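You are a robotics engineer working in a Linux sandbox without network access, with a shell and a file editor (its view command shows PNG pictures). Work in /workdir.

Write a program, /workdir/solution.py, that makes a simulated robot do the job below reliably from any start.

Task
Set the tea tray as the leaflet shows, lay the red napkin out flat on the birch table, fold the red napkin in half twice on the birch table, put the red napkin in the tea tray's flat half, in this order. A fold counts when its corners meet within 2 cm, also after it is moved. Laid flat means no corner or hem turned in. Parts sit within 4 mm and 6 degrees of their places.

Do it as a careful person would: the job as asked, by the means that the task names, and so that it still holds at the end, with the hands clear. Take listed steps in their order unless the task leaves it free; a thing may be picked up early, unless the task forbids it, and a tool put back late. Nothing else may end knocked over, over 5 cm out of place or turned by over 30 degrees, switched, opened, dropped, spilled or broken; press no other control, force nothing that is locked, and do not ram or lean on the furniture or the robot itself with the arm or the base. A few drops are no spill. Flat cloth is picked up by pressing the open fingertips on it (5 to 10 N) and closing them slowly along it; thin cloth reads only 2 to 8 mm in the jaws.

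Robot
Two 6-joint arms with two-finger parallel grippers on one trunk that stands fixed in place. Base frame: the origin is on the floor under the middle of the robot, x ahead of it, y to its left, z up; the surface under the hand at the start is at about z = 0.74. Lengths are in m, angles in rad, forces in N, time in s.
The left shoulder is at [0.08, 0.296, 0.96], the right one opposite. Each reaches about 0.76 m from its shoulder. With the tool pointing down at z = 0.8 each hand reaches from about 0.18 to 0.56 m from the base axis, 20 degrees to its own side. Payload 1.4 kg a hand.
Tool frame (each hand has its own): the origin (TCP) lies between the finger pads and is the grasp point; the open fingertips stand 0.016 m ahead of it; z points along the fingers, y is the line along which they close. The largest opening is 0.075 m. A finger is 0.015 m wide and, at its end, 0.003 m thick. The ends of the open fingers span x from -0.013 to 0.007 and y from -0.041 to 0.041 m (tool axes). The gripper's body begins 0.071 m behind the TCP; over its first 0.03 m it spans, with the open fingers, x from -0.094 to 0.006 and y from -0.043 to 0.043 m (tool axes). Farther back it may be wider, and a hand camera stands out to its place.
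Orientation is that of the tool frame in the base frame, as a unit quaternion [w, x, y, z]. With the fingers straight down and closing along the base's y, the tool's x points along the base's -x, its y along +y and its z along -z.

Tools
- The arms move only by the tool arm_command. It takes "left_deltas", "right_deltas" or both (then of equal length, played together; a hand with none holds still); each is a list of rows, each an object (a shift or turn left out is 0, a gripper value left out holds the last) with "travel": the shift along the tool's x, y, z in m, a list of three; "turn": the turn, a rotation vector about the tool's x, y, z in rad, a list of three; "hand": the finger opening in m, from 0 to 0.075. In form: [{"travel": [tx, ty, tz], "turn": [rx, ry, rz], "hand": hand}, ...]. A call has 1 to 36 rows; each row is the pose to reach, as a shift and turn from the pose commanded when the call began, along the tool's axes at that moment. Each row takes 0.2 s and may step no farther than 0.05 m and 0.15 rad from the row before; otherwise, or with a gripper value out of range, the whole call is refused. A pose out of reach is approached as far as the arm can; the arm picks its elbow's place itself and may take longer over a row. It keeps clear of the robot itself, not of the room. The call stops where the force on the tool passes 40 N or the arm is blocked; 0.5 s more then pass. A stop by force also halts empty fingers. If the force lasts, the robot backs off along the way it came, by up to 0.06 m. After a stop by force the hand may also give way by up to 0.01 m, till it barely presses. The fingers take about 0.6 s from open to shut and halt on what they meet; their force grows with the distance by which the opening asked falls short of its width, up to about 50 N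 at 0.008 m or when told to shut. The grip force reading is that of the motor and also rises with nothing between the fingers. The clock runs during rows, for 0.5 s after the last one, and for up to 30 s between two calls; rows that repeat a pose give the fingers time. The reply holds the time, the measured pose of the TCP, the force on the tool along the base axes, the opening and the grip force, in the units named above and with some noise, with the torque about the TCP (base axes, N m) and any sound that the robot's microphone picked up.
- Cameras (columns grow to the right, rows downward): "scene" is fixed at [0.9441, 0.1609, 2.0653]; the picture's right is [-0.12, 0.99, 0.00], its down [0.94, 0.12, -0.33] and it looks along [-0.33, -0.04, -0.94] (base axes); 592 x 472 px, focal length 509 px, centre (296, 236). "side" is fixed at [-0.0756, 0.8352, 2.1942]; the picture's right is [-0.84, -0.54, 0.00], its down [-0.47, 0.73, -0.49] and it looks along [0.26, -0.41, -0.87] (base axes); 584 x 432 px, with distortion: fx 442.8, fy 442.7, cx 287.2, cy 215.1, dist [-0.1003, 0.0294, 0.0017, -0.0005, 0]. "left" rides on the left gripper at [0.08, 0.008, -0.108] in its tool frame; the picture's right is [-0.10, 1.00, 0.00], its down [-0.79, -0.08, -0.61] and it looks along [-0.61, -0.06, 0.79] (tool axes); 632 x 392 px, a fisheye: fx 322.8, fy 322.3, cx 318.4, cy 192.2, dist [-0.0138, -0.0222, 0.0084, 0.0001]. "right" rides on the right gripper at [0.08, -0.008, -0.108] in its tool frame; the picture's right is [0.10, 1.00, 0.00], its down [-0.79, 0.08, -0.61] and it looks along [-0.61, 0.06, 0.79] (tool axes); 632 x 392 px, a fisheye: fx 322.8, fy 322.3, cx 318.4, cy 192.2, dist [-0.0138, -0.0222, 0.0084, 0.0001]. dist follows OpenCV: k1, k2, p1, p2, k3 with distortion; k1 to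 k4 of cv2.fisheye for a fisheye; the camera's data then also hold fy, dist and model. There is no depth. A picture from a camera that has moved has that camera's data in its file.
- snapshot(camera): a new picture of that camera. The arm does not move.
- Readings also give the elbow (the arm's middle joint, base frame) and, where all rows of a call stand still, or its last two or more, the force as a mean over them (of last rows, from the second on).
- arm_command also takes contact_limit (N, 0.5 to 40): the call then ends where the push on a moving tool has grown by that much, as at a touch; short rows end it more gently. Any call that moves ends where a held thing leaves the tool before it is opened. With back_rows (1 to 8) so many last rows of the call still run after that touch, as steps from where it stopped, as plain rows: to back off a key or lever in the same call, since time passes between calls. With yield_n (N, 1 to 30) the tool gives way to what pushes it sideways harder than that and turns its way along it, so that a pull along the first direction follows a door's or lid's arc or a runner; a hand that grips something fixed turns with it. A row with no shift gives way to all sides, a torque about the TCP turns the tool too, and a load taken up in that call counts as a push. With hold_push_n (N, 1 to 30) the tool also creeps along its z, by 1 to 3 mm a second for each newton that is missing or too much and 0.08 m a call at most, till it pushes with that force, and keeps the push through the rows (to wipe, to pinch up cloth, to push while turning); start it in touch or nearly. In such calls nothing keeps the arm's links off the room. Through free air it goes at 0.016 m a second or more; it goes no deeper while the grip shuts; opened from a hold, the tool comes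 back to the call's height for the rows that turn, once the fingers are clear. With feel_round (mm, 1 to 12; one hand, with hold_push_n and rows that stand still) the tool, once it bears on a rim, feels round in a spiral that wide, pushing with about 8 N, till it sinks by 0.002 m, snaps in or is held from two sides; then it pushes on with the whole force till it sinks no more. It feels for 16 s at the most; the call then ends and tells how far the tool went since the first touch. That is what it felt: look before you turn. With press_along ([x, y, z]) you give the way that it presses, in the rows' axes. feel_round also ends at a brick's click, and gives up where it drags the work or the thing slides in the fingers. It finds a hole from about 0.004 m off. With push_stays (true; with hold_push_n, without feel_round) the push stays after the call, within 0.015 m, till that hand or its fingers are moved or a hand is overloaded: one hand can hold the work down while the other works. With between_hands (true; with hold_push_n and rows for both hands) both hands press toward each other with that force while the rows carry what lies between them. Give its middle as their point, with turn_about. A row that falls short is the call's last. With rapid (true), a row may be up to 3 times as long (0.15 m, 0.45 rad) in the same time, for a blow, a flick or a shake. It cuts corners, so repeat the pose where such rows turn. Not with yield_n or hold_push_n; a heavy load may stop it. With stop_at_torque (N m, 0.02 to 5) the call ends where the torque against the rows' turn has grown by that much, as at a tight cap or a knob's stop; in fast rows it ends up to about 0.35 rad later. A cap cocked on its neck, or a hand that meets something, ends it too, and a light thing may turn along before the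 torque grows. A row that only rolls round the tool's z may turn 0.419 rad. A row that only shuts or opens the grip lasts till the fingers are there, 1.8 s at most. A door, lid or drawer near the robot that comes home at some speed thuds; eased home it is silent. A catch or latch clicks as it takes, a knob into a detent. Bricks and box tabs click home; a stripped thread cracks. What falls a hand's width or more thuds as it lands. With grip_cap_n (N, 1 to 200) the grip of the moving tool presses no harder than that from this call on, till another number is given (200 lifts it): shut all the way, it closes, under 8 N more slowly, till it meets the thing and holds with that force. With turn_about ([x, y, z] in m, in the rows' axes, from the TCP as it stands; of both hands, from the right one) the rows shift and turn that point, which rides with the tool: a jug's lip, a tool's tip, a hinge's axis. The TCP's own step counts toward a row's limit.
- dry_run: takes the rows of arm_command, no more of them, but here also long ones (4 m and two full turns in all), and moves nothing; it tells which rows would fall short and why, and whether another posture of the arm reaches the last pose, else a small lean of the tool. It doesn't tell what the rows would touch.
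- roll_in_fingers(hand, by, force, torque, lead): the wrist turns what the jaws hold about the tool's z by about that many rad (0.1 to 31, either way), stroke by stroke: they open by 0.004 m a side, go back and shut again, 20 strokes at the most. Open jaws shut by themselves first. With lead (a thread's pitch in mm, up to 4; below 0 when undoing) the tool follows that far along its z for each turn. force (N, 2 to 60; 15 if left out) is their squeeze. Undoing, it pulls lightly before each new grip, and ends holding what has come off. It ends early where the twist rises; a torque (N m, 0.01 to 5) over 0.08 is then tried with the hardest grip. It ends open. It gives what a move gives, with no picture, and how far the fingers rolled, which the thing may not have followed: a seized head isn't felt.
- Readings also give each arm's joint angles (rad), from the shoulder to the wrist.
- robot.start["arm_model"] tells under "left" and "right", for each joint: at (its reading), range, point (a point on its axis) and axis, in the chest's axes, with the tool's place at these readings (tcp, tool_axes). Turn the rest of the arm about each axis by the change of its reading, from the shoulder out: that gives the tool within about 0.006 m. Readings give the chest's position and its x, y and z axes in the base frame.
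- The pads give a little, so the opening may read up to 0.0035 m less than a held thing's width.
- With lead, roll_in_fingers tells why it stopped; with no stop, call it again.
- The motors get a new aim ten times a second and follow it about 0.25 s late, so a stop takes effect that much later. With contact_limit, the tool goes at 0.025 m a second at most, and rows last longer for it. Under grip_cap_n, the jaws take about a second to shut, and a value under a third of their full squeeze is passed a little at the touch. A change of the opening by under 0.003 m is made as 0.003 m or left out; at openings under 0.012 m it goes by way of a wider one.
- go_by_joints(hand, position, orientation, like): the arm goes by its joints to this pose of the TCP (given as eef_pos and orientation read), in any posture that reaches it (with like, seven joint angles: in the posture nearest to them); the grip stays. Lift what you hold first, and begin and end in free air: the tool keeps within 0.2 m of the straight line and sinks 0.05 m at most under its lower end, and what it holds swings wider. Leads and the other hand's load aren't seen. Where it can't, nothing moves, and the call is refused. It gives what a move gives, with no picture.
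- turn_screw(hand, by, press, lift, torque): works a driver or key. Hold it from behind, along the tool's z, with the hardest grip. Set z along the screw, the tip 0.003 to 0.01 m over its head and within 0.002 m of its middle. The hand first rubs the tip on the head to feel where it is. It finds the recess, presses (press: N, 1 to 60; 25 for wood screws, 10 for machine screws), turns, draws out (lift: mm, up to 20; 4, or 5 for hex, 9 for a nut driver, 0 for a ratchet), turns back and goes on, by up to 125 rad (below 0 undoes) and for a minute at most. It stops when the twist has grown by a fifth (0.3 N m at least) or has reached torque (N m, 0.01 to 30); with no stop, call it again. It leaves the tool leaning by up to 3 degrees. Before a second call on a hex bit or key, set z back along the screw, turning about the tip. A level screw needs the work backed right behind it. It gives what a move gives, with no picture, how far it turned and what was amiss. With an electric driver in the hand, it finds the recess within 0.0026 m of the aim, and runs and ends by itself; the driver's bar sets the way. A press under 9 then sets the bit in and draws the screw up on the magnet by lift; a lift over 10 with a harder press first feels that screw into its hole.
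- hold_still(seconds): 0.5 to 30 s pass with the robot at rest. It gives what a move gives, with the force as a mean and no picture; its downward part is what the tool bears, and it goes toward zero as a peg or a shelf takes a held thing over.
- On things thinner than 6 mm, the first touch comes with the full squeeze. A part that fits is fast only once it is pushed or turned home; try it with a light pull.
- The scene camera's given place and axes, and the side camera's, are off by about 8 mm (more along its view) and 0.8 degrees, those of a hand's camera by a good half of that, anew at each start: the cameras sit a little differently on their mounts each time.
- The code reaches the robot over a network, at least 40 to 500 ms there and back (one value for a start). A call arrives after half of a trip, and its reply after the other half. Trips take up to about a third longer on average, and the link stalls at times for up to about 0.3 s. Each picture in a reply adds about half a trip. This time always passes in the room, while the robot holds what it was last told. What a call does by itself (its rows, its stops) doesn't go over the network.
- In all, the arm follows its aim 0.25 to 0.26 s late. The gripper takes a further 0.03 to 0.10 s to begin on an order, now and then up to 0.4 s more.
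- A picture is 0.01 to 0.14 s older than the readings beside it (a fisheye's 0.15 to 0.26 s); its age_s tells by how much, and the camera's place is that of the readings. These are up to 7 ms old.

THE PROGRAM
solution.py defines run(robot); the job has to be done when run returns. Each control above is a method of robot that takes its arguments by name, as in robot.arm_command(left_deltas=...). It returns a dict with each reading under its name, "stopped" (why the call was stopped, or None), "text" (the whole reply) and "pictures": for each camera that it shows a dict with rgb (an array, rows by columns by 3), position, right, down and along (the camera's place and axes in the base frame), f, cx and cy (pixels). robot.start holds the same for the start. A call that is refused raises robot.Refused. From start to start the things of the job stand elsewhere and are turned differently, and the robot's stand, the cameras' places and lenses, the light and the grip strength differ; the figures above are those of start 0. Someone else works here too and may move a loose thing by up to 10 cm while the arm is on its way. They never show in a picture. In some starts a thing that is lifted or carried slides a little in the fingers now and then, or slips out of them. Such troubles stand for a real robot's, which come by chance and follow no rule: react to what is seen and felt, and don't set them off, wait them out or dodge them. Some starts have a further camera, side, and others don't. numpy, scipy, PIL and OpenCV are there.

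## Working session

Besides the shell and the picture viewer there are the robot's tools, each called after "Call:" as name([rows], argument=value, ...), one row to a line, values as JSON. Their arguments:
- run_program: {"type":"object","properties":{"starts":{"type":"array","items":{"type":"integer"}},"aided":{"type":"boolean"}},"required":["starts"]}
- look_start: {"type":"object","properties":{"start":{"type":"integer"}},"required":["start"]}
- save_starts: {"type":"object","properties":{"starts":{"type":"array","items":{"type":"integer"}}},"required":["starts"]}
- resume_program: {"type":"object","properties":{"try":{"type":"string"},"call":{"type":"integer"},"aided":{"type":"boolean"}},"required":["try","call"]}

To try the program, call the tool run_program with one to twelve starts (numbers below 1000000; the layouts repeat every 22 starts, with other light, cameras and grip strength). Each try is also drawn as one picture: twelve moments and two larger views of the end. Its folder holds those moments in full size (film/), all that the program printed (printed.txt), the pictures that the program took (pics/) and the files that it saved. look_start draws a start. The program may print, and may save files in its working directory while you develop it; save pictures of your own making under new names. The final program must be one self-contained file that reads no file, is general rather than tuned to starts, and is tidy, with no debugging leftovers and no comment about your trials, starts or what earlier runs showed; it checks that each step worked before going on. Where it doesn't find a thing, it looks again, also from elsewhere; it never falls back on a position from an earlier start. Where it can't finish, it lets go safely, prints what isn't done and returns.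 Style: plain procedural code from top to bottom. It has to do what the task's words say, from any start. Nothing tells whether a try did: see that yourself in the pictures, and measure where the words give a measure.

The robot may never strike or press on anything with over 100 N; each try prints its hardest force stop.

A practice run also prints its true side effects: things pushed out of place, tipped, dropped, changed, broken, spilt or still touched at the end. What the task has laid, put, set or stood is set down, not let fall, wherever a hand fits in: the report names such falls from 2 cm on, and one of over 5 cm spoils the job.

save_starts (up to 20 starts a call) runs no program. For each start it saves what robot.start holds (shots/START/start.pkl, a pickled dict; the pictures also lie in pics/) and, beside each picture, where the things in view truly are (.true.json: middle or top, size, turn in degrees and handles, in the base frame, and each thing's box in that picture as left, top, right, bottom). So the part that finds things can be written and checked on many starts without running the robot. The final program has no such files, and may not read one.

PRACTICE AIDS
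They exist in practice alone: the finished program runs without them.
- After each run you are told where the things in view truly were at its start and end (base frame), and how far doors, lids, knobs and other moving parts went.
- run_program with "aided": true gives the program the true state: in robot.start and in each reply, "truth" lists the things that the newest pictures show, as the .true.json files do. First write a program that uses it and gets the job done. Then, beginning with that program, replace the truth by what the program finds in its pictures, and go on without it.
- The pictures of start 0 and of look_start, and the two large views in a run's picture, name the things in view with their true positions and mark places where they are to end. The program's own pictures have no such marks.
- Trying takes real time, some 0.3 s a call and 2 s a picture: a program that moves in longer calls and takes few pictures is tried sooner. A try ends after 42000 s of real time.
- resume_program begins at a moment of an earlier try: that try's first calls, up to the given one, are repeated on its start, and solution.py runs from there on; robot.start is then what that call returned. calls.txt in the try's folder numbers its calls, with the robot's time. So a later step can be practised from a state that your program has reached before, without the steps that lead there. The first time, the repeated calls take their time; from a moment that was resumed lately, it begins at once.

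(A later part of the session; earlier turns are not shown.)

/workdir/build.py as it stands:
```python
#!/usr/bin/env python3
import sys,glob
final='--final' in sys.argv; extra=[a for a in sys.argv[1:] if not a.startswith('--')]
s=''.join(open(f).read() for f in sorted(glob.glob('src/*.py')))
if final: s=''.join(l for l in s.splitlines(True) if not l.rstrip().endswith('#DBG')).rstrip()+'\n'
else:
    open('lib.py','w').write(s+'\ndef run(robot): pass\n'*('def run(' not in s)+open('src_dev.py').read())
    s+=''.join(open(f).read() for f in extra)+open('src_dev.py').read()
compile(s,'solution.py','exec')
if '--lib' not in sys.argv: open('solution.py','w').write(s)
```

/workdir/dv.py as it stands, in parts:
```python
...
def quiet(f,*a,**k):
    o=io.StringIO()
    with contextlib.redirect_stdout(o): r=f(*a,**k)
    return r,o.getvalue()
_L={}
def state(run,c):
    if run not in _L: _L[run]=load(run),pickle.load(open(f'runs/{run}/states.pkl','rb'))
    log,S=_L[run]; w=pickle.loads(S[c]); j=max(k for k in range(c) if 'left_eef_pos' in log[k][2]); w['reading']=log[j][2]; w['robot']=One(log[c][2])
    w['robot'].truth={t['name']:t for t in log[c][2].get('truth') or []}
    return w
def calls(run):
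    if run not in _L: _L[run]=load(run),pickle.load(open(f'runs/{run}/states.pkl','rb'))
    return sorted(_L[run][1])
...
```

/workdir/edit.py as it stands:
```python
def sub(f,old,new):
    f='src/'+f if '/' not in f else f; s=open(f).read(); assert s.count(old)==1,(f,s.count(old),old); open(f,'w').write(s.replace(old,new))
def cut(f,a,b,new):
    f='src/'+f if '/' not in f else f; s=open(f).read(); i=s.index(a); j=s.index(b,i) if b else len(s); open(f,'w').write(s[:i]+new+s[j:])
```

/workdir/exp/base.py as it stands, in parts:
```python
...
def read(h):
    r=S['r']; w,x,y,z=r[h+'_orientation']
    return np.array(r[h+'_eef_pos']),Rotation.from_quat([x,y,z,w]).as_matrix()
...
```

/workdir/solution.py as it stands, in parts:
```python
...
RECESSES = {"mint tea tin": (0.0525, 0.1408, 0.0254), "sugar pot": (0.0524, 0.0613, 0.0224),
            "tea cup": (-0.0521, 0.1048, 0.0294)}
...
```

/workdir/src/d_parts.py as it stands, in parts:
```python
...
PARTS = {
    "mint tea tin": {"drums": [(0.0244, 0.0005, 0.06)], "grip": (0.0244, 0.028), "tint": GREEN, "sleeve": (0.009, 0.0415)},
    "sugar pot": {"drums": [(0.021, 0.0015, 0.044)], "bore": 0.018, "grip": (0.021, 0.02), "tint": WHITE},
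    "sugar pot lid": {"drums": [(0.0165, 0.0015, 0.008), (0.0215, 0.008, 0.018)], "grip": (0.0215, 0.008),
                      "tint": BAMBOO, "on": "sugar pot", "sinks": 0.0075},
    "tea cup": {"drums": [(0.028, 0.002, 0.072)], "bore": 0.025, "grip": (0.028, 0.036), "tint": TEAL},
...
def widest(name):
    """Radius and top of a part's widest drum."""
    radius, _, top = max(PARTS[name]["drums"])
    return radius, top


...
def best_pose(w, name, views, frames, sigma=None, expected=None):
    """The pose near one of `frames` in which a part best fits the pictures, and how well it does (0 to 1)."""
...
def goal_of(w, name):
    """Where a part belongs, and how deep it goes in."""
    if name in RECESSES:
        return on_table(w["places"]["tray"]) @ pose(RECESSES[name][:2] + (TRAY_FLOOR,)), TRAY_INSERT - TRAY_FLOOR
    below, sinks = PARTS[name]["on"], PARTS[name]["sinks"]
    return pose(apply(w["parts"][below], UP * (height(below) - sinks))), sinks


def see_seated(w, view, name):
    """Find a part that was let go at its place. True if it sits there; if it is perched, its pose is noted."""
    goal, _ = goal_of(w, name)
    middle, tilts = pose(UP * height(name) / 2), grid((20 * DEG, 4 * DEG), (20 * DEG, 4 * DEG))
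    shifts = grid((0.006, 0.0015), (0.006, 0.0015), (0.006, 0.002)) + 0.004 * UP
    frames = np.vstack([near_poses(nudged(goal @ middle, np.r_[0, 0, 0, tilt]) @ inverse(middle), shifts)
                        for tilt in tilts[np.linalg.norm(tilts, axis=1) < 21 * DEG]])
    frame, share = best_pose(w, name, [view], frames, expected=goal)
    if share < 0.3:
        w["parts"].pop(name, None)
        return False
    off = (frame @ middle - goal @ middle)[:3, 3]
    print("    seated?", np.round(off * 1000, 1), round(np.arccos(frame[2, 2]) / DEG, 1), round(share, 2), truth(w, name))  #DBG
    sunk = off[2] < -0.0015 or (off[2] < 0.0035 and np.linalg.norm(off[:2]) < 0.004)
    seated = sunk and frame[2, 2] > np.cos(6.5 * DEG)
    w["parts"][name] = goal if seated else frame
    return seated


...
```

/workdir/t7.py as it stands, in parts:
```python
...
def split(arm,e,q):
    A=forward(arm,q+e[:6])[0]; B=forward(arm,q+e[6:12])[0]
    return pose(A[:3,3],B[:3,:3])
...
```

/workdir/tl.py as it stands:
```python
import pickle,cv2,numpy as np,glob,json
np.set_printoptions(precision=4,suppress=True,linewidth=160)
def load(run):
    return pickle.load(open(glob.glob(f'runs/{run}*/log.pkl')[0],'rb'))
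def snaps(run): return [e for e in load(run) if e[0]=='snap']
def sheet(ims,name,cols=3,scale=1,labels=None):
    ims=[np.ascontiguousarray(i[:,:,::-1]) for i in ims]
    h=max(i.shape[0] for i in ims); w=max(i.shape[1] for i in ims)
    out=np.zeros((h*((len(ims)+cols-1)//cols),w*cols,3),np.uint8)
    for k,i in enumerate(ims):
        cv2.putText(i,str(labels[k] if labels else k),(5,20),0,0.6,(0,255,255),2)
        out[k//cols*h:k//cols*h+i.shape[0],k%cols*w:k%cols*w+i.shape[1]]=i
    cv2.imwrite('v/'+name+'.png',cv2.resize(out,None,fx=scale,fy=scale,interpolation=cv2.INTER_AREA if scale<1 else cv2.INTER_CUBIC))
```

```bash
cd /workdir && sed -n 1,40p src/d_parts.py | cut -c1-170
```

```text
# ---------------------------------------------------------------- seeing the parts
# A part is a stack of drums (radius, foot, top) on its own z axis. "bore" is the radius of its opening; "grip" is
# the radius by which it is held and how low the fingertips may go;
# "tint" is its colour beside the table's, with the leeway; "sleeve" gives levels at which that colour is deepest.

GREEN, TEAL = (-0.55, -0.12, 0.45, 0.24), (-0.8, 0.2, 0.55, 0.2)
BAMBOO, WHITE = (0.17, -0.18, 0.13, 0.17), (-0.1, 0.2, 0.11, 0.16)
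PARTS = {
    "mint tea tin": {"drums": [(0.0244, 0.0005, 0.06)], "grip": (0.0244, 0.028), "tint": GREEN, "sleeve": (0.009, 0.0415)},
    "sugar pot": {"drums": [(0.021, 0.0015, 0.044)], "bore": 0.018, "grip": (0.021, 0.02), "tint": WHITE},
    "sugar pot lid": {"drums": [(0.0165, 0.0015, 0.008), (0.0215, 0.008, 0.018)], "grip": (0.0215, 0.008),
                      "tint": BAMBOO, "on": "sugar pot", "sinks": 0.0075},
    "tea cup": {"drums": [(0.028, 0.002, 0.072)], "bore": 0.025, "grip": (0.028, 0.036), "tint": TEAL},
    "tea infuser": {"drums": [(0.0235, 0.0015, 0.042), (0.029, 0.042, 0.054)], "bore": 0.022, "grip": (0.029, 0.035),
                    "tint": WHITE, "on": "tea cup", "sinks": 0.043},
    "cup lid": {"drums": [(0.0212, 0.0015, 0.007), (0.029, 0.007, 0.0115), (0.009, 0.019, 0.03)], "grip": (0.009, 0.015),
                "tint": TEAL, "on": "tea infuser", "sinks": 0.007},
}
PLAINEST_FIRST = ("mint tea tin", "tea cup", "cup lid", "sugar pot lid", "tea infuser", "sugar pot")


def height(name):
    return PARTS[name]["drums"][-1][2]


def widest(name):
    """Radius and top of a part's widest drum."""
    radius, _, top = max(PARTS[name]["drums"])
    return radius, top


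def part_outline(name, frame, eye):
    """A part's rims and sides, for the part at pose `frame`; some of them lie behind the part itself."""
    part, edges = PARTS[name], []
    x, y, _ = apply(inverse(frame), eye)
    for radius, foot, top in part["drums"]:
        count = 16 if radius < 0.01 else 40
        edges += [ring(UP * top, radius, ANY, count), ring(UP * foot, radius, ANY, count)]
```

```bash
cd /workdir && python3 - <<'E'
from edit import *
sub('d_parts.py', """    frame, share = best_pose(w, name, [view], frames, expected=goal)
    if share < 0.3:
""", """    if name in RECESSES:
        lowest = frames[:, 2, 3] - widest(name)[0] * np.linalg.norm(frames[:, :2, 2], axis=1)
        frames = frames[lowest > goal[2, 3] - 0.003]
    frame, share = best_pose(w, name, [view], frames, expected=goal)
    if share < 0.3:
""")
E
./build.py && python3 -c "import ast;ast.parse(open('solution.py').read())" && grep -n "PATIENCE" solution.py; cat t103.py | head -30
```

```text
2162:PATIENCE = 1600                            # after so many seconds of work on the napkin, laying it flat is given up
2163:PATIENCE = 900  #DBG
2427:        if w["reading"]["t"] > w.setdefault("deadline", w["reading"]["t"] + PATIENCE):
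from dv import *
import sys,dv
for d in sum([sorted(glob.glob(f'runs/{r}*')) for r in sys.argv[1].split(',')],[]):
    run=d[5:]; log=load(run); K=calls(run); w=state(run,K[0]); T=alltruth(log[:K[0]])
    off=np.r_[w['places']['table'][:2]-T['birch table']['top'][:2],0]
    print(run[9:],'missing',[n for n in PARTS if n not in w['parts']],'err',[int(np.linalg.norm(apply(w['parts'][n],UP*height(n)/2)-off-T[n]['centre'])*1000) for n in PARTS if n in w['parts']],'tilt',[T[n]['tilt'] for n in PARTS],'asides',sum('aside' in l for l in open(d+'/dbg.txt')),'tries',sum(l.startswith('==') for l in open(d+'/dbg.txt'))); dv._L.clear()
```

```bash
cd /workdir && cat dv.py | head -60; grep -n "seated?" -B3 runs/148_start510/dbg.txt | head -30 | cut -c1-140
```

```text
import pickle,cv2,numpy as np,glob,json
from lib import *
from tl import sheet
np.set_printoptions(precision=4,suppress=True,linewidth=170)
def load(run): return sum((pickle.load(open(f,'rb')) for f in sorted(glob.glob(glob.glob(f'runs/{run}')[0]+'/log*.pkl'))),[])
def world(run,tag):
    return pickle.load(open(f'runs/{run}/w_{tag}.pkl','rb'))
class One:
    def __init__(s,r): s.r=r; s.log=[]
    def snapshot(s,camera): return s.r
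def view_at(w,log,i):
    j=max(k for k in range(i) if 'left_eef_pos' in log[k][2])
    w['reading']=log[j][2]; w['robot']=One(log[i][2])
    v=take(w,log[i][1]['camera']); v['call']=i; v['truth']={t['name']:t for t in log[i][2].get('truth') or []}
    return v
def views(w,log,names=None):
    return [view_at(w,log,i) for i,e in enumerate(log) if e[0]=='snapshot' and (names is None or e[1]['camera'] in names)]
def draw(view,outline,good=None,scale=2,camera=None,im=None,color=None):
    if im is None: im=cv2.resize(np.clip(view['rgb'],0,255).astype(np.uint8),None,fx=scale,fy=scale,interpolation=cv2.INTER_CUBIC)
    px=project(view,outline[:,:3],camera)
    for k,p in enumerate(px):
        if abs(p).max()<3000:
            c=color or ((0,255,0) if good is None or good[k] else (255,0,255))
            cv2.circle(im,tuple(np.round(((p+.5)*scale-.5)*16).astype(int)),16,c,-1,cv2.LINE_AA,4)
    return im
def alltruth(log):
    T={}
    for e in log:
        for t in e[2].get('truth') or []: T.setdefault(t['name'],t)
    return T
import io,contextlib
def quiet(f,*a,**k):
    o=io.StringIO()
    with contextlib.redirect_stdout(o): r=f(*a,**k)
    return r,o.getvalue()
_L={}
def state(run,c):
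    if run not in _L: _L[run]=load(run),pickle.load(open(f'runs/{run}/states.pkl','rb'))
    log,S=_L[run]; w=pickle.loads(S[c]); j=max(k for k in range(c) if 'left_eef_pos' in log[k][2]); w['reading']=log[j][2]; w['robot']=One(log[c][2])
    w['robot'].truth={t['name']:t for t in log[c][2].get('truth') or []}
    return w
def calls(run):
    if run not in _L: _L[run]=load(run),pickle.load(open(f'runs/{run}/states.pkl','rb'))
    return sorted(_L[run][1])
def overlay(w,v,name,frame=None,size=200,scale=2):
    f=w['parts'][name] if frame is None else frame
    o=part_outline(name,f,v['pose'][:3,3]); o=o[~hidden(o[:,:3],v['pose'][:3,3],drums_of({name:f}))]
    vv=dict(v,rgb=255*(v['rgb']/255)**.7); im=draw(vv,o,scale=scale,color=(255,0,255))
    c=project(v,apply(f,UP*height(name)/2))
    return cv2.getRectSubPix(im,(int(size*scale),int(size*scale)),tuple(float(a) for a in c*scale))
52-    held [28.1  0.2 35.3] [-41.   -0.3] [0.74 0.78 0.76]
53-  over [ 1.   0.4 -0.2] 0.5 ([0.671, 0.443, 0.775], 1)
54-  look 100 [ 0.95 89.    0.65 35.  ] [-0.4 -0.3  1.3 -0.6  1.8  2.  -0.1 -0.1 -0.1  0.   0. ]
55:    seated? [ 0.7  0.2 -0.1] 0.6 0.78 ([0.671, 0.443, 0.775], 0)
--
100-    held [20.7  0.2 30.8] [-36.4  -0.7] [0.46 0.47 0.44 0.57]
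101-  over [ 1.6 -0.1 -0.2] 0.4 ([0.671, 0.363, 0.767], 1)
102-  look 172 [  0.87 141.     0.44  25.  ] [-0.1 -0.1  1.2 -0.3  2.8  2.5 -0.2  0.   0.1 -0.  -0.1]
103:    seated? [ 1.4 -0.4 -0.5] 0.2 0.82 ([0.671, 0.363, 0.767], 0)
--
152-    held [10.8  0.4 21.9] [-37.5  -0.5] [0.49 0.49 0.56]
153-  over [1.8 0.5 0.5] 0.7 ([0.67, 0.363, 0.792], 2)
154-  look 258 [  0.89 178.     0.45  26.  ] [-0.6 -0.1  0.8 -0.8 -0.2  3.2 -0.1  0.1  1.   0.   0. ]
155:    seated? [ 7.4 -0.1 -2.6] 0.3 0.7 ([0.671, 0.363, 0.791], 0)
--
284-    held [12.8  0.1 23.1] [-37.3  -0. ] [0.57 0.57 0.7 ]
285-  over [ 1.3  0.5 -0.5] 0.6 ([0.671, 0.363, 0.791], 1)
286-  look 469 [  0.78 146.     0.44  26.  ] [ 0.1 -0.3  1.2 -1.   2.6  0.9 -0.1 -0.  -0.3 -0.  -0.1]
287:    seated? [-1.6  0.1  0.1] 3.8 0.5 ([0.671, 0.362, 0.791], 0)
--
336-    held [13.3  0.4 50.7] [-19.3  -0.3] [0.48 0.49 0.48 0.49]
337-  over [0.6 0.  0.4] 0.1 ([0.566, 0.407, 0.781], 1)
338-  look 543 [  0.8  184.     0.66  31.  ] [-0.7 -0.2  0.7  0.5  1.   3.9 -0.1 -0.  -0.1  0.  -0. ]
339:    seated? [ 1.6 -0.   0.9] 4.0 0.67 ([0.566, 0.406, 0.781], 0)
--
383-    held [18.3  0.3 49.6] [-23.8  -0.2] [0.89 0.88 0.88]
384-  over [ 1.7  0.  -1.1] 0.2 ([0.566, 0.407, 0.8], 0)
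385-  look 609 [  0.72 189.     0.56  28.  ] [ 0.1 -0.3  0.6  1.   4.1  0.9 -0.1 -0.  -0.5  0.   0. ]
386:    seated? [ 0.4  0.1 -0.7] 0.1 0.86 ([0.566, 0.407, 0.8], 0)
--
```

```bash
cd /workdir && cat > t184.py <<'E'
from dv import *
import dv,re,sys
for d in sorted(glob.glob('runs/14[1-8]*')):
    run=d[5:]
    L=open(d+'/dbg.txt').read().split('\n') if glob.glob(d+'/dbg.txt') else []
    name=None
    for i,l in enumerate(L):
        if l.startswith('== '): name=' '.join(l.split()[1:-1])
        if 'seated?' in l and name in PARTS:
            v=[float(x) for x in re.findall(r'-?\d+\.?\d*',l.split('(')[0])]
            bad=(v[0]**2+v[1]**2)**.5>4 or v[2]>3.5 or v[3]>6.5
            if (bad or (run=='148_start510')) and L[i-1].strip().startswith('look'):
                c=int(L[i-1].split()[1]); K=calls(run); c=min(K,key=lambda k:abs(k-c))
                w=state(run,c); view,_=quiet(look,w,'left')
                r,o=quiet(see_seated,w,view,name)
                print(run,name,l.strip()[:40],'->',r,o.strip()[:45])
    dv._L.clear()
E
timeout 500 python3 t184.py 2>&1 | tail -20
```

```text
141_start398 cup lid seated? [-3.9 -1.3  0. ] 4.0 0.7 ([0.554 -> True seated? [-1.2 -0.5 -2.2] 0.2 0.76 ([0.449, 0.
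141_start401 cup lid seated? [ 0.9 -0.5  2.3] 19.6 0.83 ([0.6 -> True seated? [-0.5  0.6 -2. ] 3.9 0.93 ([0.556, 0.
142_start410 mint tea tin seated? [ 3.7  1.9 -2.2] 4.1 0.62 ([0.61 -> True seated? [ 2.4  1.8 -1.3] 0.2 0.72 ([0.613, 0.
142_start413 cup lid seated? [ 3.7  3.9 -1.4] 18.9 0.96 ([0.5 -> True seated? [ 0.7 -0.8 -1.8] 3.9 0.89 ([0.461, 0.
148_start510 mint tea tin seated? [ 0.7  0.2 -0.1] 0.6 0.78 ([0.67 -> True seated? [ 0.7  0.2 -0.1] 0.6 0.78 ([0.671, 0.
148_start510 sugar pot seated? [ 1.4 -0.4 -0.5] 0.2 0.82 ([0.67 -> True seated? [ 1.4 -0.4 -0.5] 0.2 0.82 ([0.671, 0.
148_start510 sugar pot lid seated? [ 7.4 -0.1 -2.6] 0.3 0.7 ([0.671 -> True seated? [ 7.4 -0.1 -2.6] 0.3 0.7 ([0.671, 0.3
148_start510 sugar pot lid seated? [-1.6  0.1  0.1] 3.8 0.5 ([0.671 -> True seated? [-1.6  0.1  0.1] 3.8 0.5 ([0.671, 0.3
148_start510 tea cup seated? [ 1.6 -0.   0.9] 4.0 0.67 ([0.56 -> True seated? [ 1.6 -0.   0.9] 4.0 0.67 ([0.566, 0.
148_start510 tea infuser seated? [ 0.4  0.1 -0.7] 0.1 0.86 ([0.56 -> True seated? [ 0.4  0.1 -0.7] 0.1 0.86 ([0.566, 0.
148_start510 cup lid seated? [ 2.7  0.5 -2.1] 0.2 0.69 ([0.56 -> True seated? [ 2.7  0.5 -2.1] 0.2 0.69 ([0.567, 0.
148_start511 sugar pot lid seated? [ 7.9  0.4 -2.4] 0.4 0.72 ([0.66 -> True seated? [ 7.9  0.4 -2.4] 0.4 0.72 ([0.664, 0.
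148_start511 sugar pot lid seated? [-0.9  1.3  2.6] 17.5 0.63 ([0.6 -> False seated? [-0.9  1.3  2.6] 17.5 0.63 ([0.656, 0
```

Call:
run_program(starts=[517,519,523,524,528,529,530,531,532,533,534,536], aided=true)

```text
start 517: the program ran to its end; ended at 1093 s after 793 calls; force stops 0; side effects: none; picture: runs/149_start517/film.png
truly, at the start (base frame, m): wooden tea tray middle [0.612, 0.294, 0.751], turned -97.0 degrees; tea cup middle [0.397, 0.529, 0.784], turned -122.0 degrees; mint tea tin middle [0.415, 0.234, 0.778], turned -90.0 degrees; sugar pot middle [0.365, 0.141, 0.768], turned -121.0 degrees; tea infuser middle [0.385, 0.414, 0.775], turned -2.0 degrees; cup lid middle [0.425, 0.322, 0.763], turned 83.0 degrees; sugar pot lid middle [0.361, 0.062, 0.753], turned 37.0 degrees; red napkin middle [0.515, -0.267, 0.757], its own corners [[0.525, -0.187, 0.763], [0.565, -0.271, 0.741], [0.558, -0.402, 0.741], [0.401, -0.204, 0.741]], 37% lying open; birch table top [0.73, 0.12, 0.74], turned -90.0 degrees; tea tray's flat half top [0.603, 0.218, 0.745], turned -97.0 degrees; drying board middle [0.415, 0.29, 0.744], turned -90.0 degrees
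truly, at the end (base frame, m): wooden tea tray middle [0.612, 0.294, 0.751], turned -97.0 degrees; tea cup middle [0.573, 0.403, 0.781], turned -142.0 degrees; mint tea tin middle [0.683, 0.427, 0.775], turned -68.0 degrees; sugar pot middle [0.673, 0.349, 0.767], turned -50.0 degrees; tea infuser middle [0.572, 0.403, 0.8], turned -10.0 degrees; cup lid middle [0.572, 0.403, 0.835], turned 90.0 degrees; sugar pot lid middle [0.673, 0.349, 0.791], turned 34.0 degrees; red napkin middle [0.618, 0.2, 0.748], its own corners [[0.542, 0.124, 0.746], [0.559, 0.126, 0.755], [0.543, 0.128, 0.747], [0.541, 0.125, 0.746]], 26% lying open; birch table top [0.73, 0.12, 0.74], turned -90.0 degrees; tea tray's flat half top [0.603, 0.218, 0.745], turned -97.0 degrees; moisture meter middle [0.35, -0.667, 0.91], turned 90.0 degrees; copper watering jug middle [0.138, -0.731, 0.962], turned -70.0 degrees; drying board middle [0.415, 0.29, 0.744], turned -90.0 degrees; soaking bowl middle [-0.07, -0.68, 0.928], turned 90.0 degrees

start 519: the program ran to its end; ended at 1079 s after 703 calls; force stops 0; side effects: none; picture: runs/149_start519/film.png
truly, at the start (base frame, m): wooden tea tray middle [0.569, 0.284, 0.751], turned -89.0 degrees; tea cup middle [0.348, 0.529, 0.784], turned -12.0 degrees; mint tea tin middle [0.327, 0.224, 0.778], turned -50.0 degrees; sugar pot middle [0.365, 0.154, 0.77], turned -90.0 degrees; tea infuser middle [0.397, 0.416, 0.775], turned -113.0 degrees; cup lid middle [0.375, 0.31, 0.763], turned 5.0 degrees; sugar pot lid middle [0.365, 0.077, 0.757], turned -90.0 degrees; red napkin middle [0.477, -0.283, 0.757], its own corners [[0.556, -0.195, 0.752], [0.523, -0.302, 0.741], [0.476, -0.438, 0.761], [0.38, -0.205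, 0.741]], 37% lying open; birch table top [0.68, 0.12, 0.74], turned -90.0 degrees; tea tray's flat half top [0.569, 0.208, 0.745], turned -89.0 degrees; drying board middle [0.365, 0.29, 0.744], turned -90.0 degrees
truly, at the end (base frame, m): wooden tea tray middle [0.569, 0.284, 0.751], turned -89.0 degrees; tea cup middle [0.515, 0.388, 0.781], turned -40.0 degrees; mint tea tin middle [0.62, 0.425, 0.775], turned 39.0 degrees; sugar pot middle [0.62, 0.346, 0.767], turned -60.0 degrees; tea infuser middle [0.515, 0.389, 0.8], turned -122.0 degrees; cup lid middle [0.516, 0.389, 0.835], turned 14.0 degrees; sugar pot lid middle [0.621, 0.346, 0.791], turned -50.0 degrees; red napkin middle [0.571, 0.209, 0.748], its own corners [[0.493, 0.133, 0.746], [0.517, 0.124, 0.746], [0.494, 0.14, 0.747], [0.491, 0.139, 0.746]], 27% lying open; birch table top [0.68, 0.12, 0.74], turned -90.0 degrees; tea tray's flat half top [0.57, 0.208, 0.745], turned -89.0 degrees; moisture meter middle [0.3, -0.667, 0.91], turned 90.0 degrees; copper watering jug middle [0.088, -0.731, 0.962], turned -70.0 degrees; drying board middle [0.365, 0.29, 0.744], turned -90.0 degrees; soaking bowl middle [-0.12, -0.68, 0.928], turned 90.0 degrees; seedling tray middle [0.57, -0.71, 0.934], turned 90.0 degrees

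start 523: the program ran to its end; ended at 1106 s after 734 calls; force stops 0; side effects: none; picture: runs/149_start523/film.png
truly, at the start (base frame, m): wooden tea tray middle [0.512, 0.348, 0.751], turned -92.0 degrees; tea cup middle [0.369, 0.578, 0.781], turned 4.0 degrees; mint tea tin middle [0.348, 0.274, 0.778], turned 120.0 degrees; sugar pot middle [0.283, 0.195, 0.77], turned -26.0 degrees; tea infuser middle [0.308, 0.497, 0.775], turned -91.0 degrees; cup lid middle [0.315, 0.37, 0.763], turned -90.0 degrees; sugar pot lid middle [0.266, 0.117, 0.754], turned 129.0 degrees; red napkin middle [0.385, -0.263, 0.759], its own corners [[0.43, -0.159, 0.754], [0.407, -0.272, 0.741], [0.399, -0.417, 0.764], [0.332, -0.197, 0.741]], 30% lying open; birch table top [0.63, 0.17, 0.74], turned -90.0 degrees; tea tray's flat half top [0.509, 0.271, 0.745], turned -92.0 degrees; drying board middle [0.315, 0.34, 0.744], turned -90.0 degrees
truly, at the end (base frame, m): wooden tea tray middle [0.512, 0.348, 0.751], turned -92.0 degrees; tea cup middle [0.461, 0.452, 0.781], turned -19.0 degrees; mint tea tin middle [0.569, 0.486, 0.775], turned 146.0 degrees; sugar pot middle [0.564, 0.409, 0.767], turned 52.0 degrees; tea infuser middle [0.461, 0.451, 0.8], turned -108.0 degrees; cup lid middle [0.461, 0.451, 0.835], turned -85.0 degrees; sugar pot lid middle [0.564, 0.409, 0.791], turned 145.0 degrees; red napkin middle [0.523, 0.273, 0.748], its own corners [[0.461, 0.187, 0.746], [0.456, 0.199, 0.751], [0.451, 0.199, 0.747], [0.453, 0.192, 0.746]], 27% lying open; birch table top [0.63, 0.17, 0.74], turned -90.0 degrees; tea tray's flat half top [0.51, 0.271, 0.745], turned -92.0 degrees; moisture meter middle [0.25, -0.617, 0.91], turned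 90.0 degrees; copper watering jug middle [0.038, -0.681, 0.962], turned -70.0 degrees; drying board middle [0.315, 0.34, 0.744], turned -90.0 degrees; seedling tray middle [0.52, -0.66, 0.934], turned 90.0 degrees; soaking bowl middle [-0.17, -0.63, 0.928], turned 90.0 degrees

start 524: the program ran to its end; ended at 1185 s after 765 calls; force stops 0; side effects: none; picture: runs/149_start524/film.png
truly, at the start (base frame, m): wooden tea tray middle [0.51, 0.28, 0.751], turned -90.0 degrees; tea cup middle [0.28, 0.523, 0.784], turned -36.0 degrees; mint tea tin middle [0.287, 0.224, 0.778], turned 73.0 degrees; sugar pot middle [0.367, 0.229, 0.767], turned -149.0 degrees; tea infuser middle [0.277, 0.395, 0.775], turned -7.0 degrees; cup lid middle [0.315, 0.32, 0.763], turned -90.0 degrees; sugar pot lid middle [0.279, 0.072, 0.757], turned -150.0 degrees; red napkin middle [0.372, -0.266, 0.76], its own corners [[0.409, -0.164, 0.755], [0.388, -0.269, 0.741], [0.401, -0.412, 0.77], [0.314, -0.208, 0.741]], 30% lying open; birch table top [0.63, 0.12, 0.74], turned -90.0 degrees; tea tray's flat half top [0.51, 0.204, 0.745], turned -90.0 degrees; drying board middle [0.315, 0.29, 0.744], turned -90.0 degrees
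truly, at the end (base frame, m): wooden tea tray middle [0.51, 0.282, 0.751], turned -90.0 degrees; tea cup middle [0.457, 0.386, 0.781], turned -87.0 degrees; mint tea tin middle [0.561, 0.422, 0.775], turned 150.0 degrees; sugar pot middle [0.56, 0.345, 0.767], turned -130.0 degrees; tea infuser middle [0.458, 0.385, 0.8], turned -65.0 degrees; cup lid middle [0.457, 0.385, 0.835], turned -82.0 degrees; sugar pot lid middle [0.56, 0.345, 0.791], turned -89.0 degrees; red napkin middle [0.51, 0.209, 0.748], its own corners [[0.432, 0.135, 0.746], [0.447, 0.134, 0.749], [0.43, 0.136, 0.747], [0.431, 0.137, 0.746]], 26% lying open; birch table top [0.63, 0.12, 0.74], turned -90.0 degrees; tea tray's flat half top [0.51, 0.206, 0.745], turned -90.0 degrees; moisture meter middle [0.25, -0.667, 0.91], turned 90.0 degrees; copper watering jug middle [0.038, -0.731, 0.962], turned -70.0 degrees; drying board middle [0.315, 0.29, 0.744], turned -90.0 degrees; seedling tray middle [0.52, -0.71, 0.934], turned 90.0 degrees

start 528: the program ran to its end; ended at 1504 s after 921 calls; force stops 0; side effects: none; picture: runs/149_start528/film.png
truly, at the start (base frame, m): wooden tea tray middle [0.516, 0.351, 0.751], turned -86.0 degrees; tea cup middle [0.338, 0.543, 0.784], turned 59.0 degrees; mint tea tin middle [0.294, 0.283, 0.778], turned -112.0 degrees; sugar pot middle [0.341, 0.213, 0.77], turned 107.0 degrees; tea infuser middle [0.315, 0.46, 0.775], turned -90.0 degrees; cup lid middle [0.315, 0.37, 0.763], turned -90.0 degrees; sugar pot lid middle [0.285, 0.121, 0.757], turned -139.0 degrees; red napkin middle [0.42, -0.223, 0.756], its own corners [[0.445, -0.117, 0.765], [0.452, -0.228, 0.741], [0.47, -0.364, 0.75], [0.321, -0.165,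 0.741]], 35% lying open; birch table top [0.63, 0.17, 0.74], turned -90.0 degrees; tea tray's flat half top [0.522, 0.274, 0.745], turned -86.0 degrees; drying board middle [0.315, 0.34, 0.744], turned -90.0 degrees
truly, at the end (base frame, m): wooden tea tray middle [0.516, 0.351, 0.751], turned -86.0 degrees; tea cup middle [0.456, 0.45, 0.781], turned 33.0 degrees; mint tea tin middle [0.559, 0.494, 0.775], turned -32.0 degrees; sugar pot middle [0.563, 0.416, 0.767], turned 136.0 degrees; tea infuser middle [0.455, 0.449, 0.8], turned -102.0 degrees; cup lid middle [0.455, 0.448, 0.835], turned -84.0 degrees; sugar pot lid middle [0.562, 0.417, 0.791], turned -66.0 degrees; red napkin middle [0.531, 0.275, 0.748], its own corners [[0.472, 0.185, 0.747], [0.483, 0.183, 0.746], [0.467, 0.193, 0.748], [0.466, 0.192, 0.747]], 27% lying open; birch table top [0.63, 0.17, 0.74], turned -90.0 degrees; tea tray's flat half top [0.522, 0.274, 0.745], turned -86.0 degrees; moisture meter middle [0.25, -0.617, 0.91], turned 90.0 degrees; copper watering jug middle [0.038, -0.681, 0.962], turned -70.0 degrees; drying board middle [0.315, 0.34, 0.744], turned -90.0 degrees; seedling tray middle [0.52, -0.66, 0.934], turned 90.0 degrees; soaking bowl middle [-0.17, -0.63, 0.928], turned 90.0 degrees

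start 529: the program ran to its end; ended at 1051 s after 750 calls; force stops 0; side effects: none; picture: runs/149_start529/film.png
truly, at the start (base frame, m): wooden tea tray middle [0.598, 0.327, 0.751], turned -90.0 degrees; tea cup middle [0.407, 0.533, 0.784], turned 14.0 degrees; mint tea tin middle [0.441, 0.246, 0.778], turned -9.0 degrees; sugar pot middle [0.429, 0.168, 0.77], turned 73.0 degrees; tea infuser middle [0.415, 0.41, 0.775], turned -90.0 degrees; cup lid middle [0.415, 0.32, 0.763], turned -90.0 degrees; sugar pot lid middle [0.392, 0.089, 0.757], turned -18.0 degrees; red napkin middle [0.475, -0.276, 0.756], its own corners [[0.496, -0.176, 0.761], [0.502, -0.27, 0.741], [0.552, -0.415, 0.761], [0.412, -0.248, 0.741]], 36% lying open; birch table top [0.73, 0.12, 0.74], turned -90.0 degrees; tea tray's flat half top [0.598, 0.251, 0.745], turned -90.0 degrees; drying board middle [0.415, 0.29, 0.744], turned -90.0 degrees
truly, at the end (base frame, m): wooden tea tray middle [0.598, 0.327, 0.751], turned -90.0 degrees; tea cup middle [0.544, 0.43, 0.781], turned -5.0 degrees; mint tea tin middle [0.651, 0.468, 0.775], turned 16.0 degrees; sugar pot middle [0.65, 0.388, 0.767], turned 101.0 degrees; tea infuser middle [0.544, 0.43, 0.8], turned -92.0 degrees; cup lid middle [0.545, 0.43, 0.835], turned -79.0 degrees; sugar pot lid middle [0.65, 0.388, 0.791], turned 22.0 degrees; red napkin middle [0.623, 0.262, 0.749], its own corners [[0.548, 0.191, 0.746], [0.553, 0.192, 0.753], [0.544, 0.194, 0.747], [0.543, 0.194, 0.746]], 25% lying open; birch table top [0.73, 0.12, 0.74], turned -90.0 degrees; tea tray's flat half top [0.598, 0.251, 0.745], turned -90.0 degrees; moisture meter middle [0.35, -0.667, 0.91], turned 90.0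 degrees; copper watering jug middle [0.138, -0.731, 0.962], turned -70.0 degrees; drying board middle [0.415, 0.29, 0.744], turned -90.0 degrees; soaking bowl middle [-0.07, -0.68, 0.928], turned 90.0 degrees; seed jar lid middle [0.01, -0.85, 0.984], turned 90.0 degrees; seed jar middle [0.01, -0.85, 0.944], turned 90.0 degrees

start 530: the program ran to its end; ended at 974 s after 708 calls; force stops 0; side effects: none; picture: runs/149_start530/film.png
truly, at the start (base frame, m): wooden tea tray middle [0.506, 0.338, 0.751], turned -89.0 degrees; tea cup middle [0.294, 0.544, 0.784], turned 162.0 degrees; mint tea tin middle [0.306, 0.262, 0.778], turned -24.0 degrees; sugar pot middle [0.303, 0.187, 0.77], turned -136.0 degrees; tea infuser middle [0.293, 0.449, 0.775], turned -5.0 degrees; cup lid middle [0.281, 0.362, 0.763], turned 121.0 degrees; sugar pot lid middle [0.277, 0.111, 0.757], turned 56.0 degrees; red napkin middle [0.441, -0.239, 0.758], its own corners [[0.493, -0.146, 0.749], [0.486, -0.255, 0.741], [0.436, -0.402, 0.741], [0.358, -0.151, 0.741]], 37% lying open; birch table top [0.63, 0.17, 0.74], turned -90.0 degrees; tea tray's flat half top [0.508, 0.262, 0.745], turned -89.0 degrees; drying board middle [0.315, 0.34, 0.744], turned -90.0 degrees
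truly, at the end (base frame, m): wooden tea tray middle [0.506, 0.338, 0.751], turned -89.0 degrees; tea cup middle [0.452, 0.441, 0.781], turned 120.0 degrees; mint tea tin middle [0.555, 0.479, 0.775], turned 43.0 degrees; sugar pot middle [0.555, 0.402, 0.767], turned 4.0 degrees; tea infuser middle [0.451, 0.441, 0.8], turned -15.0 degrees; cup lid middle [0.451, 0.44, 0.835], turned 80.0 degrees; sugar pot lid middle [0.555, 0.402, 0.791], turned 133.0 degrees; red napkin middle [0.513, 0.265, 0.748], its own corners [[0.446, 0.181, 0.746], [0.447, 0.194, 0.755], [0.44, 0.191, 0.747], [0.445, 0.184, 0.746]], 27% lying open; birch table top [0.63, 0.17, 0.74], turned -90.0 degrees; tea tray's flat half top [0.508, 0.262, 0.745], turned -89.0 degrees; moisture meter middle [0.25, -0.617, 0.91], turned 90.0 degrees; copper watering jug middle [0.038, -0.681, 0.962], turned -70.0 degrees; drying board middle [0.315, 0.34, 0.744], turned -90.0 degrees; seedling tray middle [0.52, -0.66, 0.934], turned 90.0 degrees; soaking bowl middle [-0.17, -0.63, 0.928], turned 90.0 degrees

start 531: the program ran to its end; ended at 1048 s after 658 calls; force stops 0; side effects: none; picture: runs/149_start531/film.png
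truly, at the start (base frame, m): wooden tea tray middle [0.51, 0.28, 0.751], turned -90.0 degrees; tea cup middle [0.337, 0.496, 0.784], turned 13.0 degrees; mint tea tin middle [0.315, 0.234, 0.778], turned -90.0 degrees; sugar pot middle [0.315, 0.154, 0.77], turned -90.0 degrees; tea infuser middle [0.315, 0.41, 0.775], turned -90.0 degrees; cup lid middle [0.35, 0.333, 0.763], turned 3.0 degrees; sugar pot lid middle [0.315, 0.077, 0.757], turned -90.0 degrees; red napkin middle [0.444, -0.316, 0.758], its own corners [[0.508, -0.225, 0.765], [0.483, -0.339, 0.741], [0.423, -0.467, 0.741], [0.384, -0.219, 0.741]], 35% lying open; birch table top [0.63, 0.12, 0.74], turned -90.0 degrees; tea tray's flat half top [0.51, 0.204, 0.745], turned -90.0 degrees; drying board middle [0.315, 0.29, 0.744], turned -90.0 degrees
truly, at the end (base frame, m): wooden tea tray middle [0.51, 0.281, 0.751], turned -90.0 degrees; tea cup middle [0.456, 0.383, 0.781], turned -11.0 degrees; mint tea tin middle [0.561, 0.42, 0.775], turned -32.0 degrees; sugar pot middle [0.561, 0.343, 0.767], turned -45.0 degrees; tea infuser middle [0.456, 0.383, 0.8], turned -102.0 degrees; cup lid middle [0.455, 0.382, 0.835], turned 8.0 degrees; sugar pot lid middle [0.561, 0.343, 0.791], turned -49.0 degrees; red napkin middle [0.509, 0.208, 0.748], its own corners [[0.436, 0.133, 0.746], [0.444, 0.136, 0.755], [0.433, 0.136, 0.747], [0.432, 0.137, 0.746]], 26% lying open; birch table top [0.63, 0.12, 0.74], turned -90.0 degrees; tea tray's flat half top [0.51, 0.204, 0.745], turned -90.0 degrees; moisture meter middle [0.25, -0.667, 0.91], turned 90.0 degrees; copper watering jug middle [0.038, -0.731, 0.962], turned -70.0 degrees; drying board middle [0.315, 0.29, 0.744], turned -90.0 degrees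; seedling tray middle [0.52, -0.71, 0.934], turned 90.0 degrees

start 532: the program ran to its end; ended at 1288 s after 749 calls; force stops 0; side effects: none; picture: runs/149_start532/film.png
truly, at the start (base frame, m): wooden tea tray middle [0.618, 0.302, 0.751], turned -90.0 degrees; tea cup middle [0.437, 0.5, 0.784], turned 177.0 degrees; mint tea tin middle [0.363, 0.216, 0.776], turned -172.0 degrees; sugar pot middle [0.448, 0.142, 0.77], turned 151.0 degrees; tea infuser middle [0.427, 0.395, 0.775], turned 178.0 degrees; cup lid middle [0.415, 0.32, 0.763], turned -90.0 degrees; sugar pot lid middle [0.39, 0.051, 0.757], turned -122.0 degrees; red napkin middle [0.541, -0.257, 0.759], its own corners [[0.582, -0.157, 0.756], [0.591, -0.281, 0.741], [0.547, -0.412, 0.741], [0.438, -0.172, 0.741]], 37% lying open; birch table top [0.73, 0.12, 0.74], turned -90.0 degrees; tea tray's flat half top [0.618, 0.226, 0.745], turned -90.0 degrees; drying board middle [0.415, 0.29, 0.744], turned -90.0 degrees
truly, at the end (base frame, m): wooden tea tray middle [0.619, 0.303, 0.751], turned -90.0 degrees; tea cup middle [0.566, 0.407, 0.781], turned 160.0 degrees; mint tea tin middle [0.672, 0.443, 0.775], turned -115.0 degrees; sugar pot middle [0.672, 0.363, 0.767], turned 179.0 degrees; tea infuser middle [0.567, 0.406, 0.8], turned 176.0 degrees; cup lid middle [0.566, 0.407, 0.835], turned -82.0 degrees; sugar pot lid middle [0.672, 0.363, 0.791], turned -34.0 degrees; red napkin middle [0.633, 0.217, 0.748], its own corners [[0.57, 0.134, 0.746], [0.578, 0.137, 0.754], [0.567, 0.136, 0.747], [0.568, 0.133, 0.747]], 26% lying open; birch table top [0.73, 0.12, 0.74], turned -90.0 degrees; tea tray's flat half top [0.619, 0.226, 0.745],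 turned -90.0 degrees; moisture meter middle [0.35, -0.667, 0.91], turned 90.0 degrees; copper watering jug middle [0.138, -0.731, 0.962], turned -70.0 degrees; soaking bowl middle [-0.07, -0.68, 0.928], turned 90.0 degrees; drying board middle [0.415, 0.29, 0.744], turned -90.0 degrees; seed jar lid middle [0.01, -0.85, 0.984], turned 90.0 degrees; seed jar middle [0.01, -0.85, 0.944], turned 90.0 degrees

start 533: the program ran to its end; ended at 1038 s after 704 calls; force stops 0; side effects: none; picture: runs/149_start533/film.png
truly, at the start (base frame, m): wooden tea tray middle [0.61, 0.28, 0.751], turned -90.0 degrees; tea cup middle [0.445, 0.522, 0.784], turned 81.0 degrees; mint tea tin middle [0.431, 0.219, 0.778], turned 89.0 degrees; sugar pot middle [0.395, 0.136, 0.77], turned -2.0 degrees; tea infuser middle [0.454, 0.409, 0.775], turned -5.0 degrees; cup lid middle [0.415, 0.32, 0.763], turned -90.0 degrees; sugar pot lid middle [0.399, 0.028, 0.753], turned -24.0 degrees; red napkin middle [0.483, -0.246, 0.756], its own corners [[0.554, -0.147, 0.747], [0.507, -0.269, 0.74], [0.499, -0.416, 0.741], [0.391, -0.176, 0.741]], 38% lying open; birch table top [0.73, 0.12, 0.74], turned -90.0 degrees; tea tray's flat half top [0.61, 0.204, 0.745], turned -90.0 degrees; drying board middle [0.415, 0.29, 0.744], turned -90.0 degrees
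truly, at the end (base frame, m): wooden tea tray middle [0.61, 0.28, 0.751], turned -90.0 degrees; tea cup middle [0.558, 0.384, 0.781], turned 59.0 degrees; mint tea tin middle [0.663, 0.42, 0.775], turned 112.0 degrees; sugar pot middle [0.663, 0.341, 0.767], turned 28.0 degrees; tea infuser middle [0.557, 0.383, 0.8], turned -11.0 degrees; cup lid middle [0.557, 0.383, 0.835], turned -84.0 degrees; sugar pot lid middle [0.664, 0.341, 0.791], turned 63.0 degrees; red napkin middle [0.629, 0.203, 0.75], its own corners [[0.575, 0.112, 0.746], [0.581, 0.123, 0.751], [0.559, 0.123, 0.748], [0.563, 0.116, 0.746]], 25% lying open; birch table top [0.73, 0.12, 0.74], turned -90.0 degrees; tea tray's flat half top [0.61, 0.204, 0.745], turned -90.0 degrees; moisture meter middle [0.35, -0.667, 0.91], turned 90.0 degrees; copper watering jug middle [0.138, -0.731, 0.962], turned -70.0 degrees; drying board middle [0.415, 0.29, 0.744], turned -90.0 degrees; soaking bowl middle [-0.07, -0.68, 0.928], turned 90.0 degrees; seed jar lid middle [0.01, -0.85, 0.984], turned 90.0 degrees; seed jar middle [0.01, -0.85, 0.944], turned 90.0 degrees

start 534: the program ran to its end; ended at 1281 s after 842 calls; force stops 0; side effects: none; picture: runs/149_start534/film.png
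truly, at the start (base frame, m): wooden tea tray middle [0.61, 0.33, 0.751], turned -90.0 degrees; tea cup middle [0.418, 0.569, 0.784], turned 83.0 degrees; mint tea tin middle [0.469, 0.303, 0.775], turned 174.0 degrees; sugar pot middle [0.415, 0.204, 0.77], turned -90.0 degrees; tea infuser middle [0.383, 0.462, 0.775], turned -169.0 degrees; cup lid middle [0.362, 0.288, 0.76], turned -29.0 degrees; sugar pot lid middle [0.367, 0.085, 0.754], turned -91.0 degrees; red napkin middle [0.483, -0.254, 0.759], its own corners [[0.546, -0.15, 0.754], [0.512, -0.265, 0.741], [0.498, -0.401, 0.766], [0.389, -0.182, 0.741]], 32% lying open; birch table top [0.73, 0.17, 0.74], turned -90.0 degrees; tea tray's flat half top [0.61, 0.254, 0.745], turned -90.0 degrees; drying board middle [0.415, 0.34, 0.744], turned -90.0 degrees
truly, at the end (base frame, m): wooden tea tray middle [0.61, 0.33, 0.751], turned -90.0 degrees; tea cup middle [0.559, 0.435, 0.781], turned 58.0 degrees; mint tea tin middle [0.663, 0.469, 0.775], turned 149.0 degrees; sugar pot middle [0.662, 0.392, 0.767], turned -69.0 degrees; tea infuser middle [0.559, 0.435, 0.8], turned -178.0 degrees; cup lid middle [0.56, 0.435, 0.835], turned -11.0 degrees; sugar pot lid middle [0.662, 0.393, 0.791], turned 52.0 degrees; red napkin middle [0.628, 0.257, 0.748], its own corners [[0.563, 0.181, 0.749], [0.556, 0.181, 0.747], [0.557, 0.176, 0.746], [0.56, 0.175, 0.746]], 26% lying open; birch table top [0.73, 0.17, 0.74], turned -90.0 degrees; tea tray's flat half top [0.61, 0.254, 0.745], turned -90.0 degrees; moisture meter middle [0.35, -0.617, 0.91], turned 90.0 degrees; copper watering jug middle [0.138, -0.681, 0.962], turned -70.0 degrees; drying board middle [0.416, 0.34, 0.744], turned -90.0 degrees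; soaking bowl middle [-0.07, -0.63, 0.928], turned 90.0 degrees; seed jar lid middle [0.01, -0.8, 0.984], turned 90.0 degrees; seed jar middle [0.01, -0.8, 0.944], turned 90.0 degrees

start 536: the program ran to its end; ended at 1115 s after 716 calls; force stops 0; side effects: none; picture: runs/149_start536/film.png
truly, at the start (base frame, m): wooden tea tray middle [0.56, 0.23, 0.751], turned -90.0 degrees; tea cup middle [0.343, 0.505, 0.781], turned -78.0 degrees; mint tea tin middle [0.381, 0.192, 0.778], turned 75.0 degrees; sugar pot middle [0.308, 0.122, 0.766], turned 0.0 degrees; tea infuser middle [0.395, 0.366, 0.775], turned -42.0 degrees; cup lid middle [0.365, 0.27, 0.763], turned -90.0 degrees; sugar pot lid middle [0.365, 0.027, 0.757], turned -90.0 degrees; red napkin middle [0.475, -0.334, 0.758], its own corners [[0.541, -0.241, 0.759], [0.506, -0.34, 0.74], [0.488, -0.467, 0.741], [0.382, -0.24, 0.741]], 34% lying open; birch table top [0.68, 0.07, 0.74], turned -90.0 degrees; tea tray's flat half top [0.56, 0.154, 0.745], turned -90.0 degrees; drying board middle [0.365, 0.24, 0.744], turned -90.0 degrees
truly, at the end (base frame, m): wooden tea tray middle [0.56, 0.23, 0.751], turned -90.0 degrees; tea cup middle [0.507, 0.334, 0.781], turned -108.0 degrees; mint tea tin middle [0.612, 0.37, 0.775], turned 101.0 degrees; sugar pot middle [0.613, 0.29, 0.767], turned 64.0 degrees; tea infuser middle [0.507, 0.334, 0.8], turned -49.0 degrees; cup lid middle [0.508, 0.334, 0.835], turned -85.0 degrees; sugar pot lid middle [0.612, 0.29, 0.791], turned -50.0 degrees; red napkin middle [0.566, 0.165, 0.748], its own corners [[0.489, 0.097, 0.746], [0.488, 0.101, 0.752], [0.486, 0.1, 0.747], [0.486, 0.098, 0.746]], 26% lying open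; birch table top [0.68, 0.07, 0.74], turned -90.0 degrees; tea tray's flat half top [0.56, 0.154, 0.745], turned -90.0 degrees; moisture meter middle [0.3, -0.717, 0.91], turned 90.0 degrees; copper watering jug middle [0.088, -0.781, 0.962], turned -70.0 degrees; drying board middle [0.365, 0.24, 0.744], turned -90.0 degrees
```

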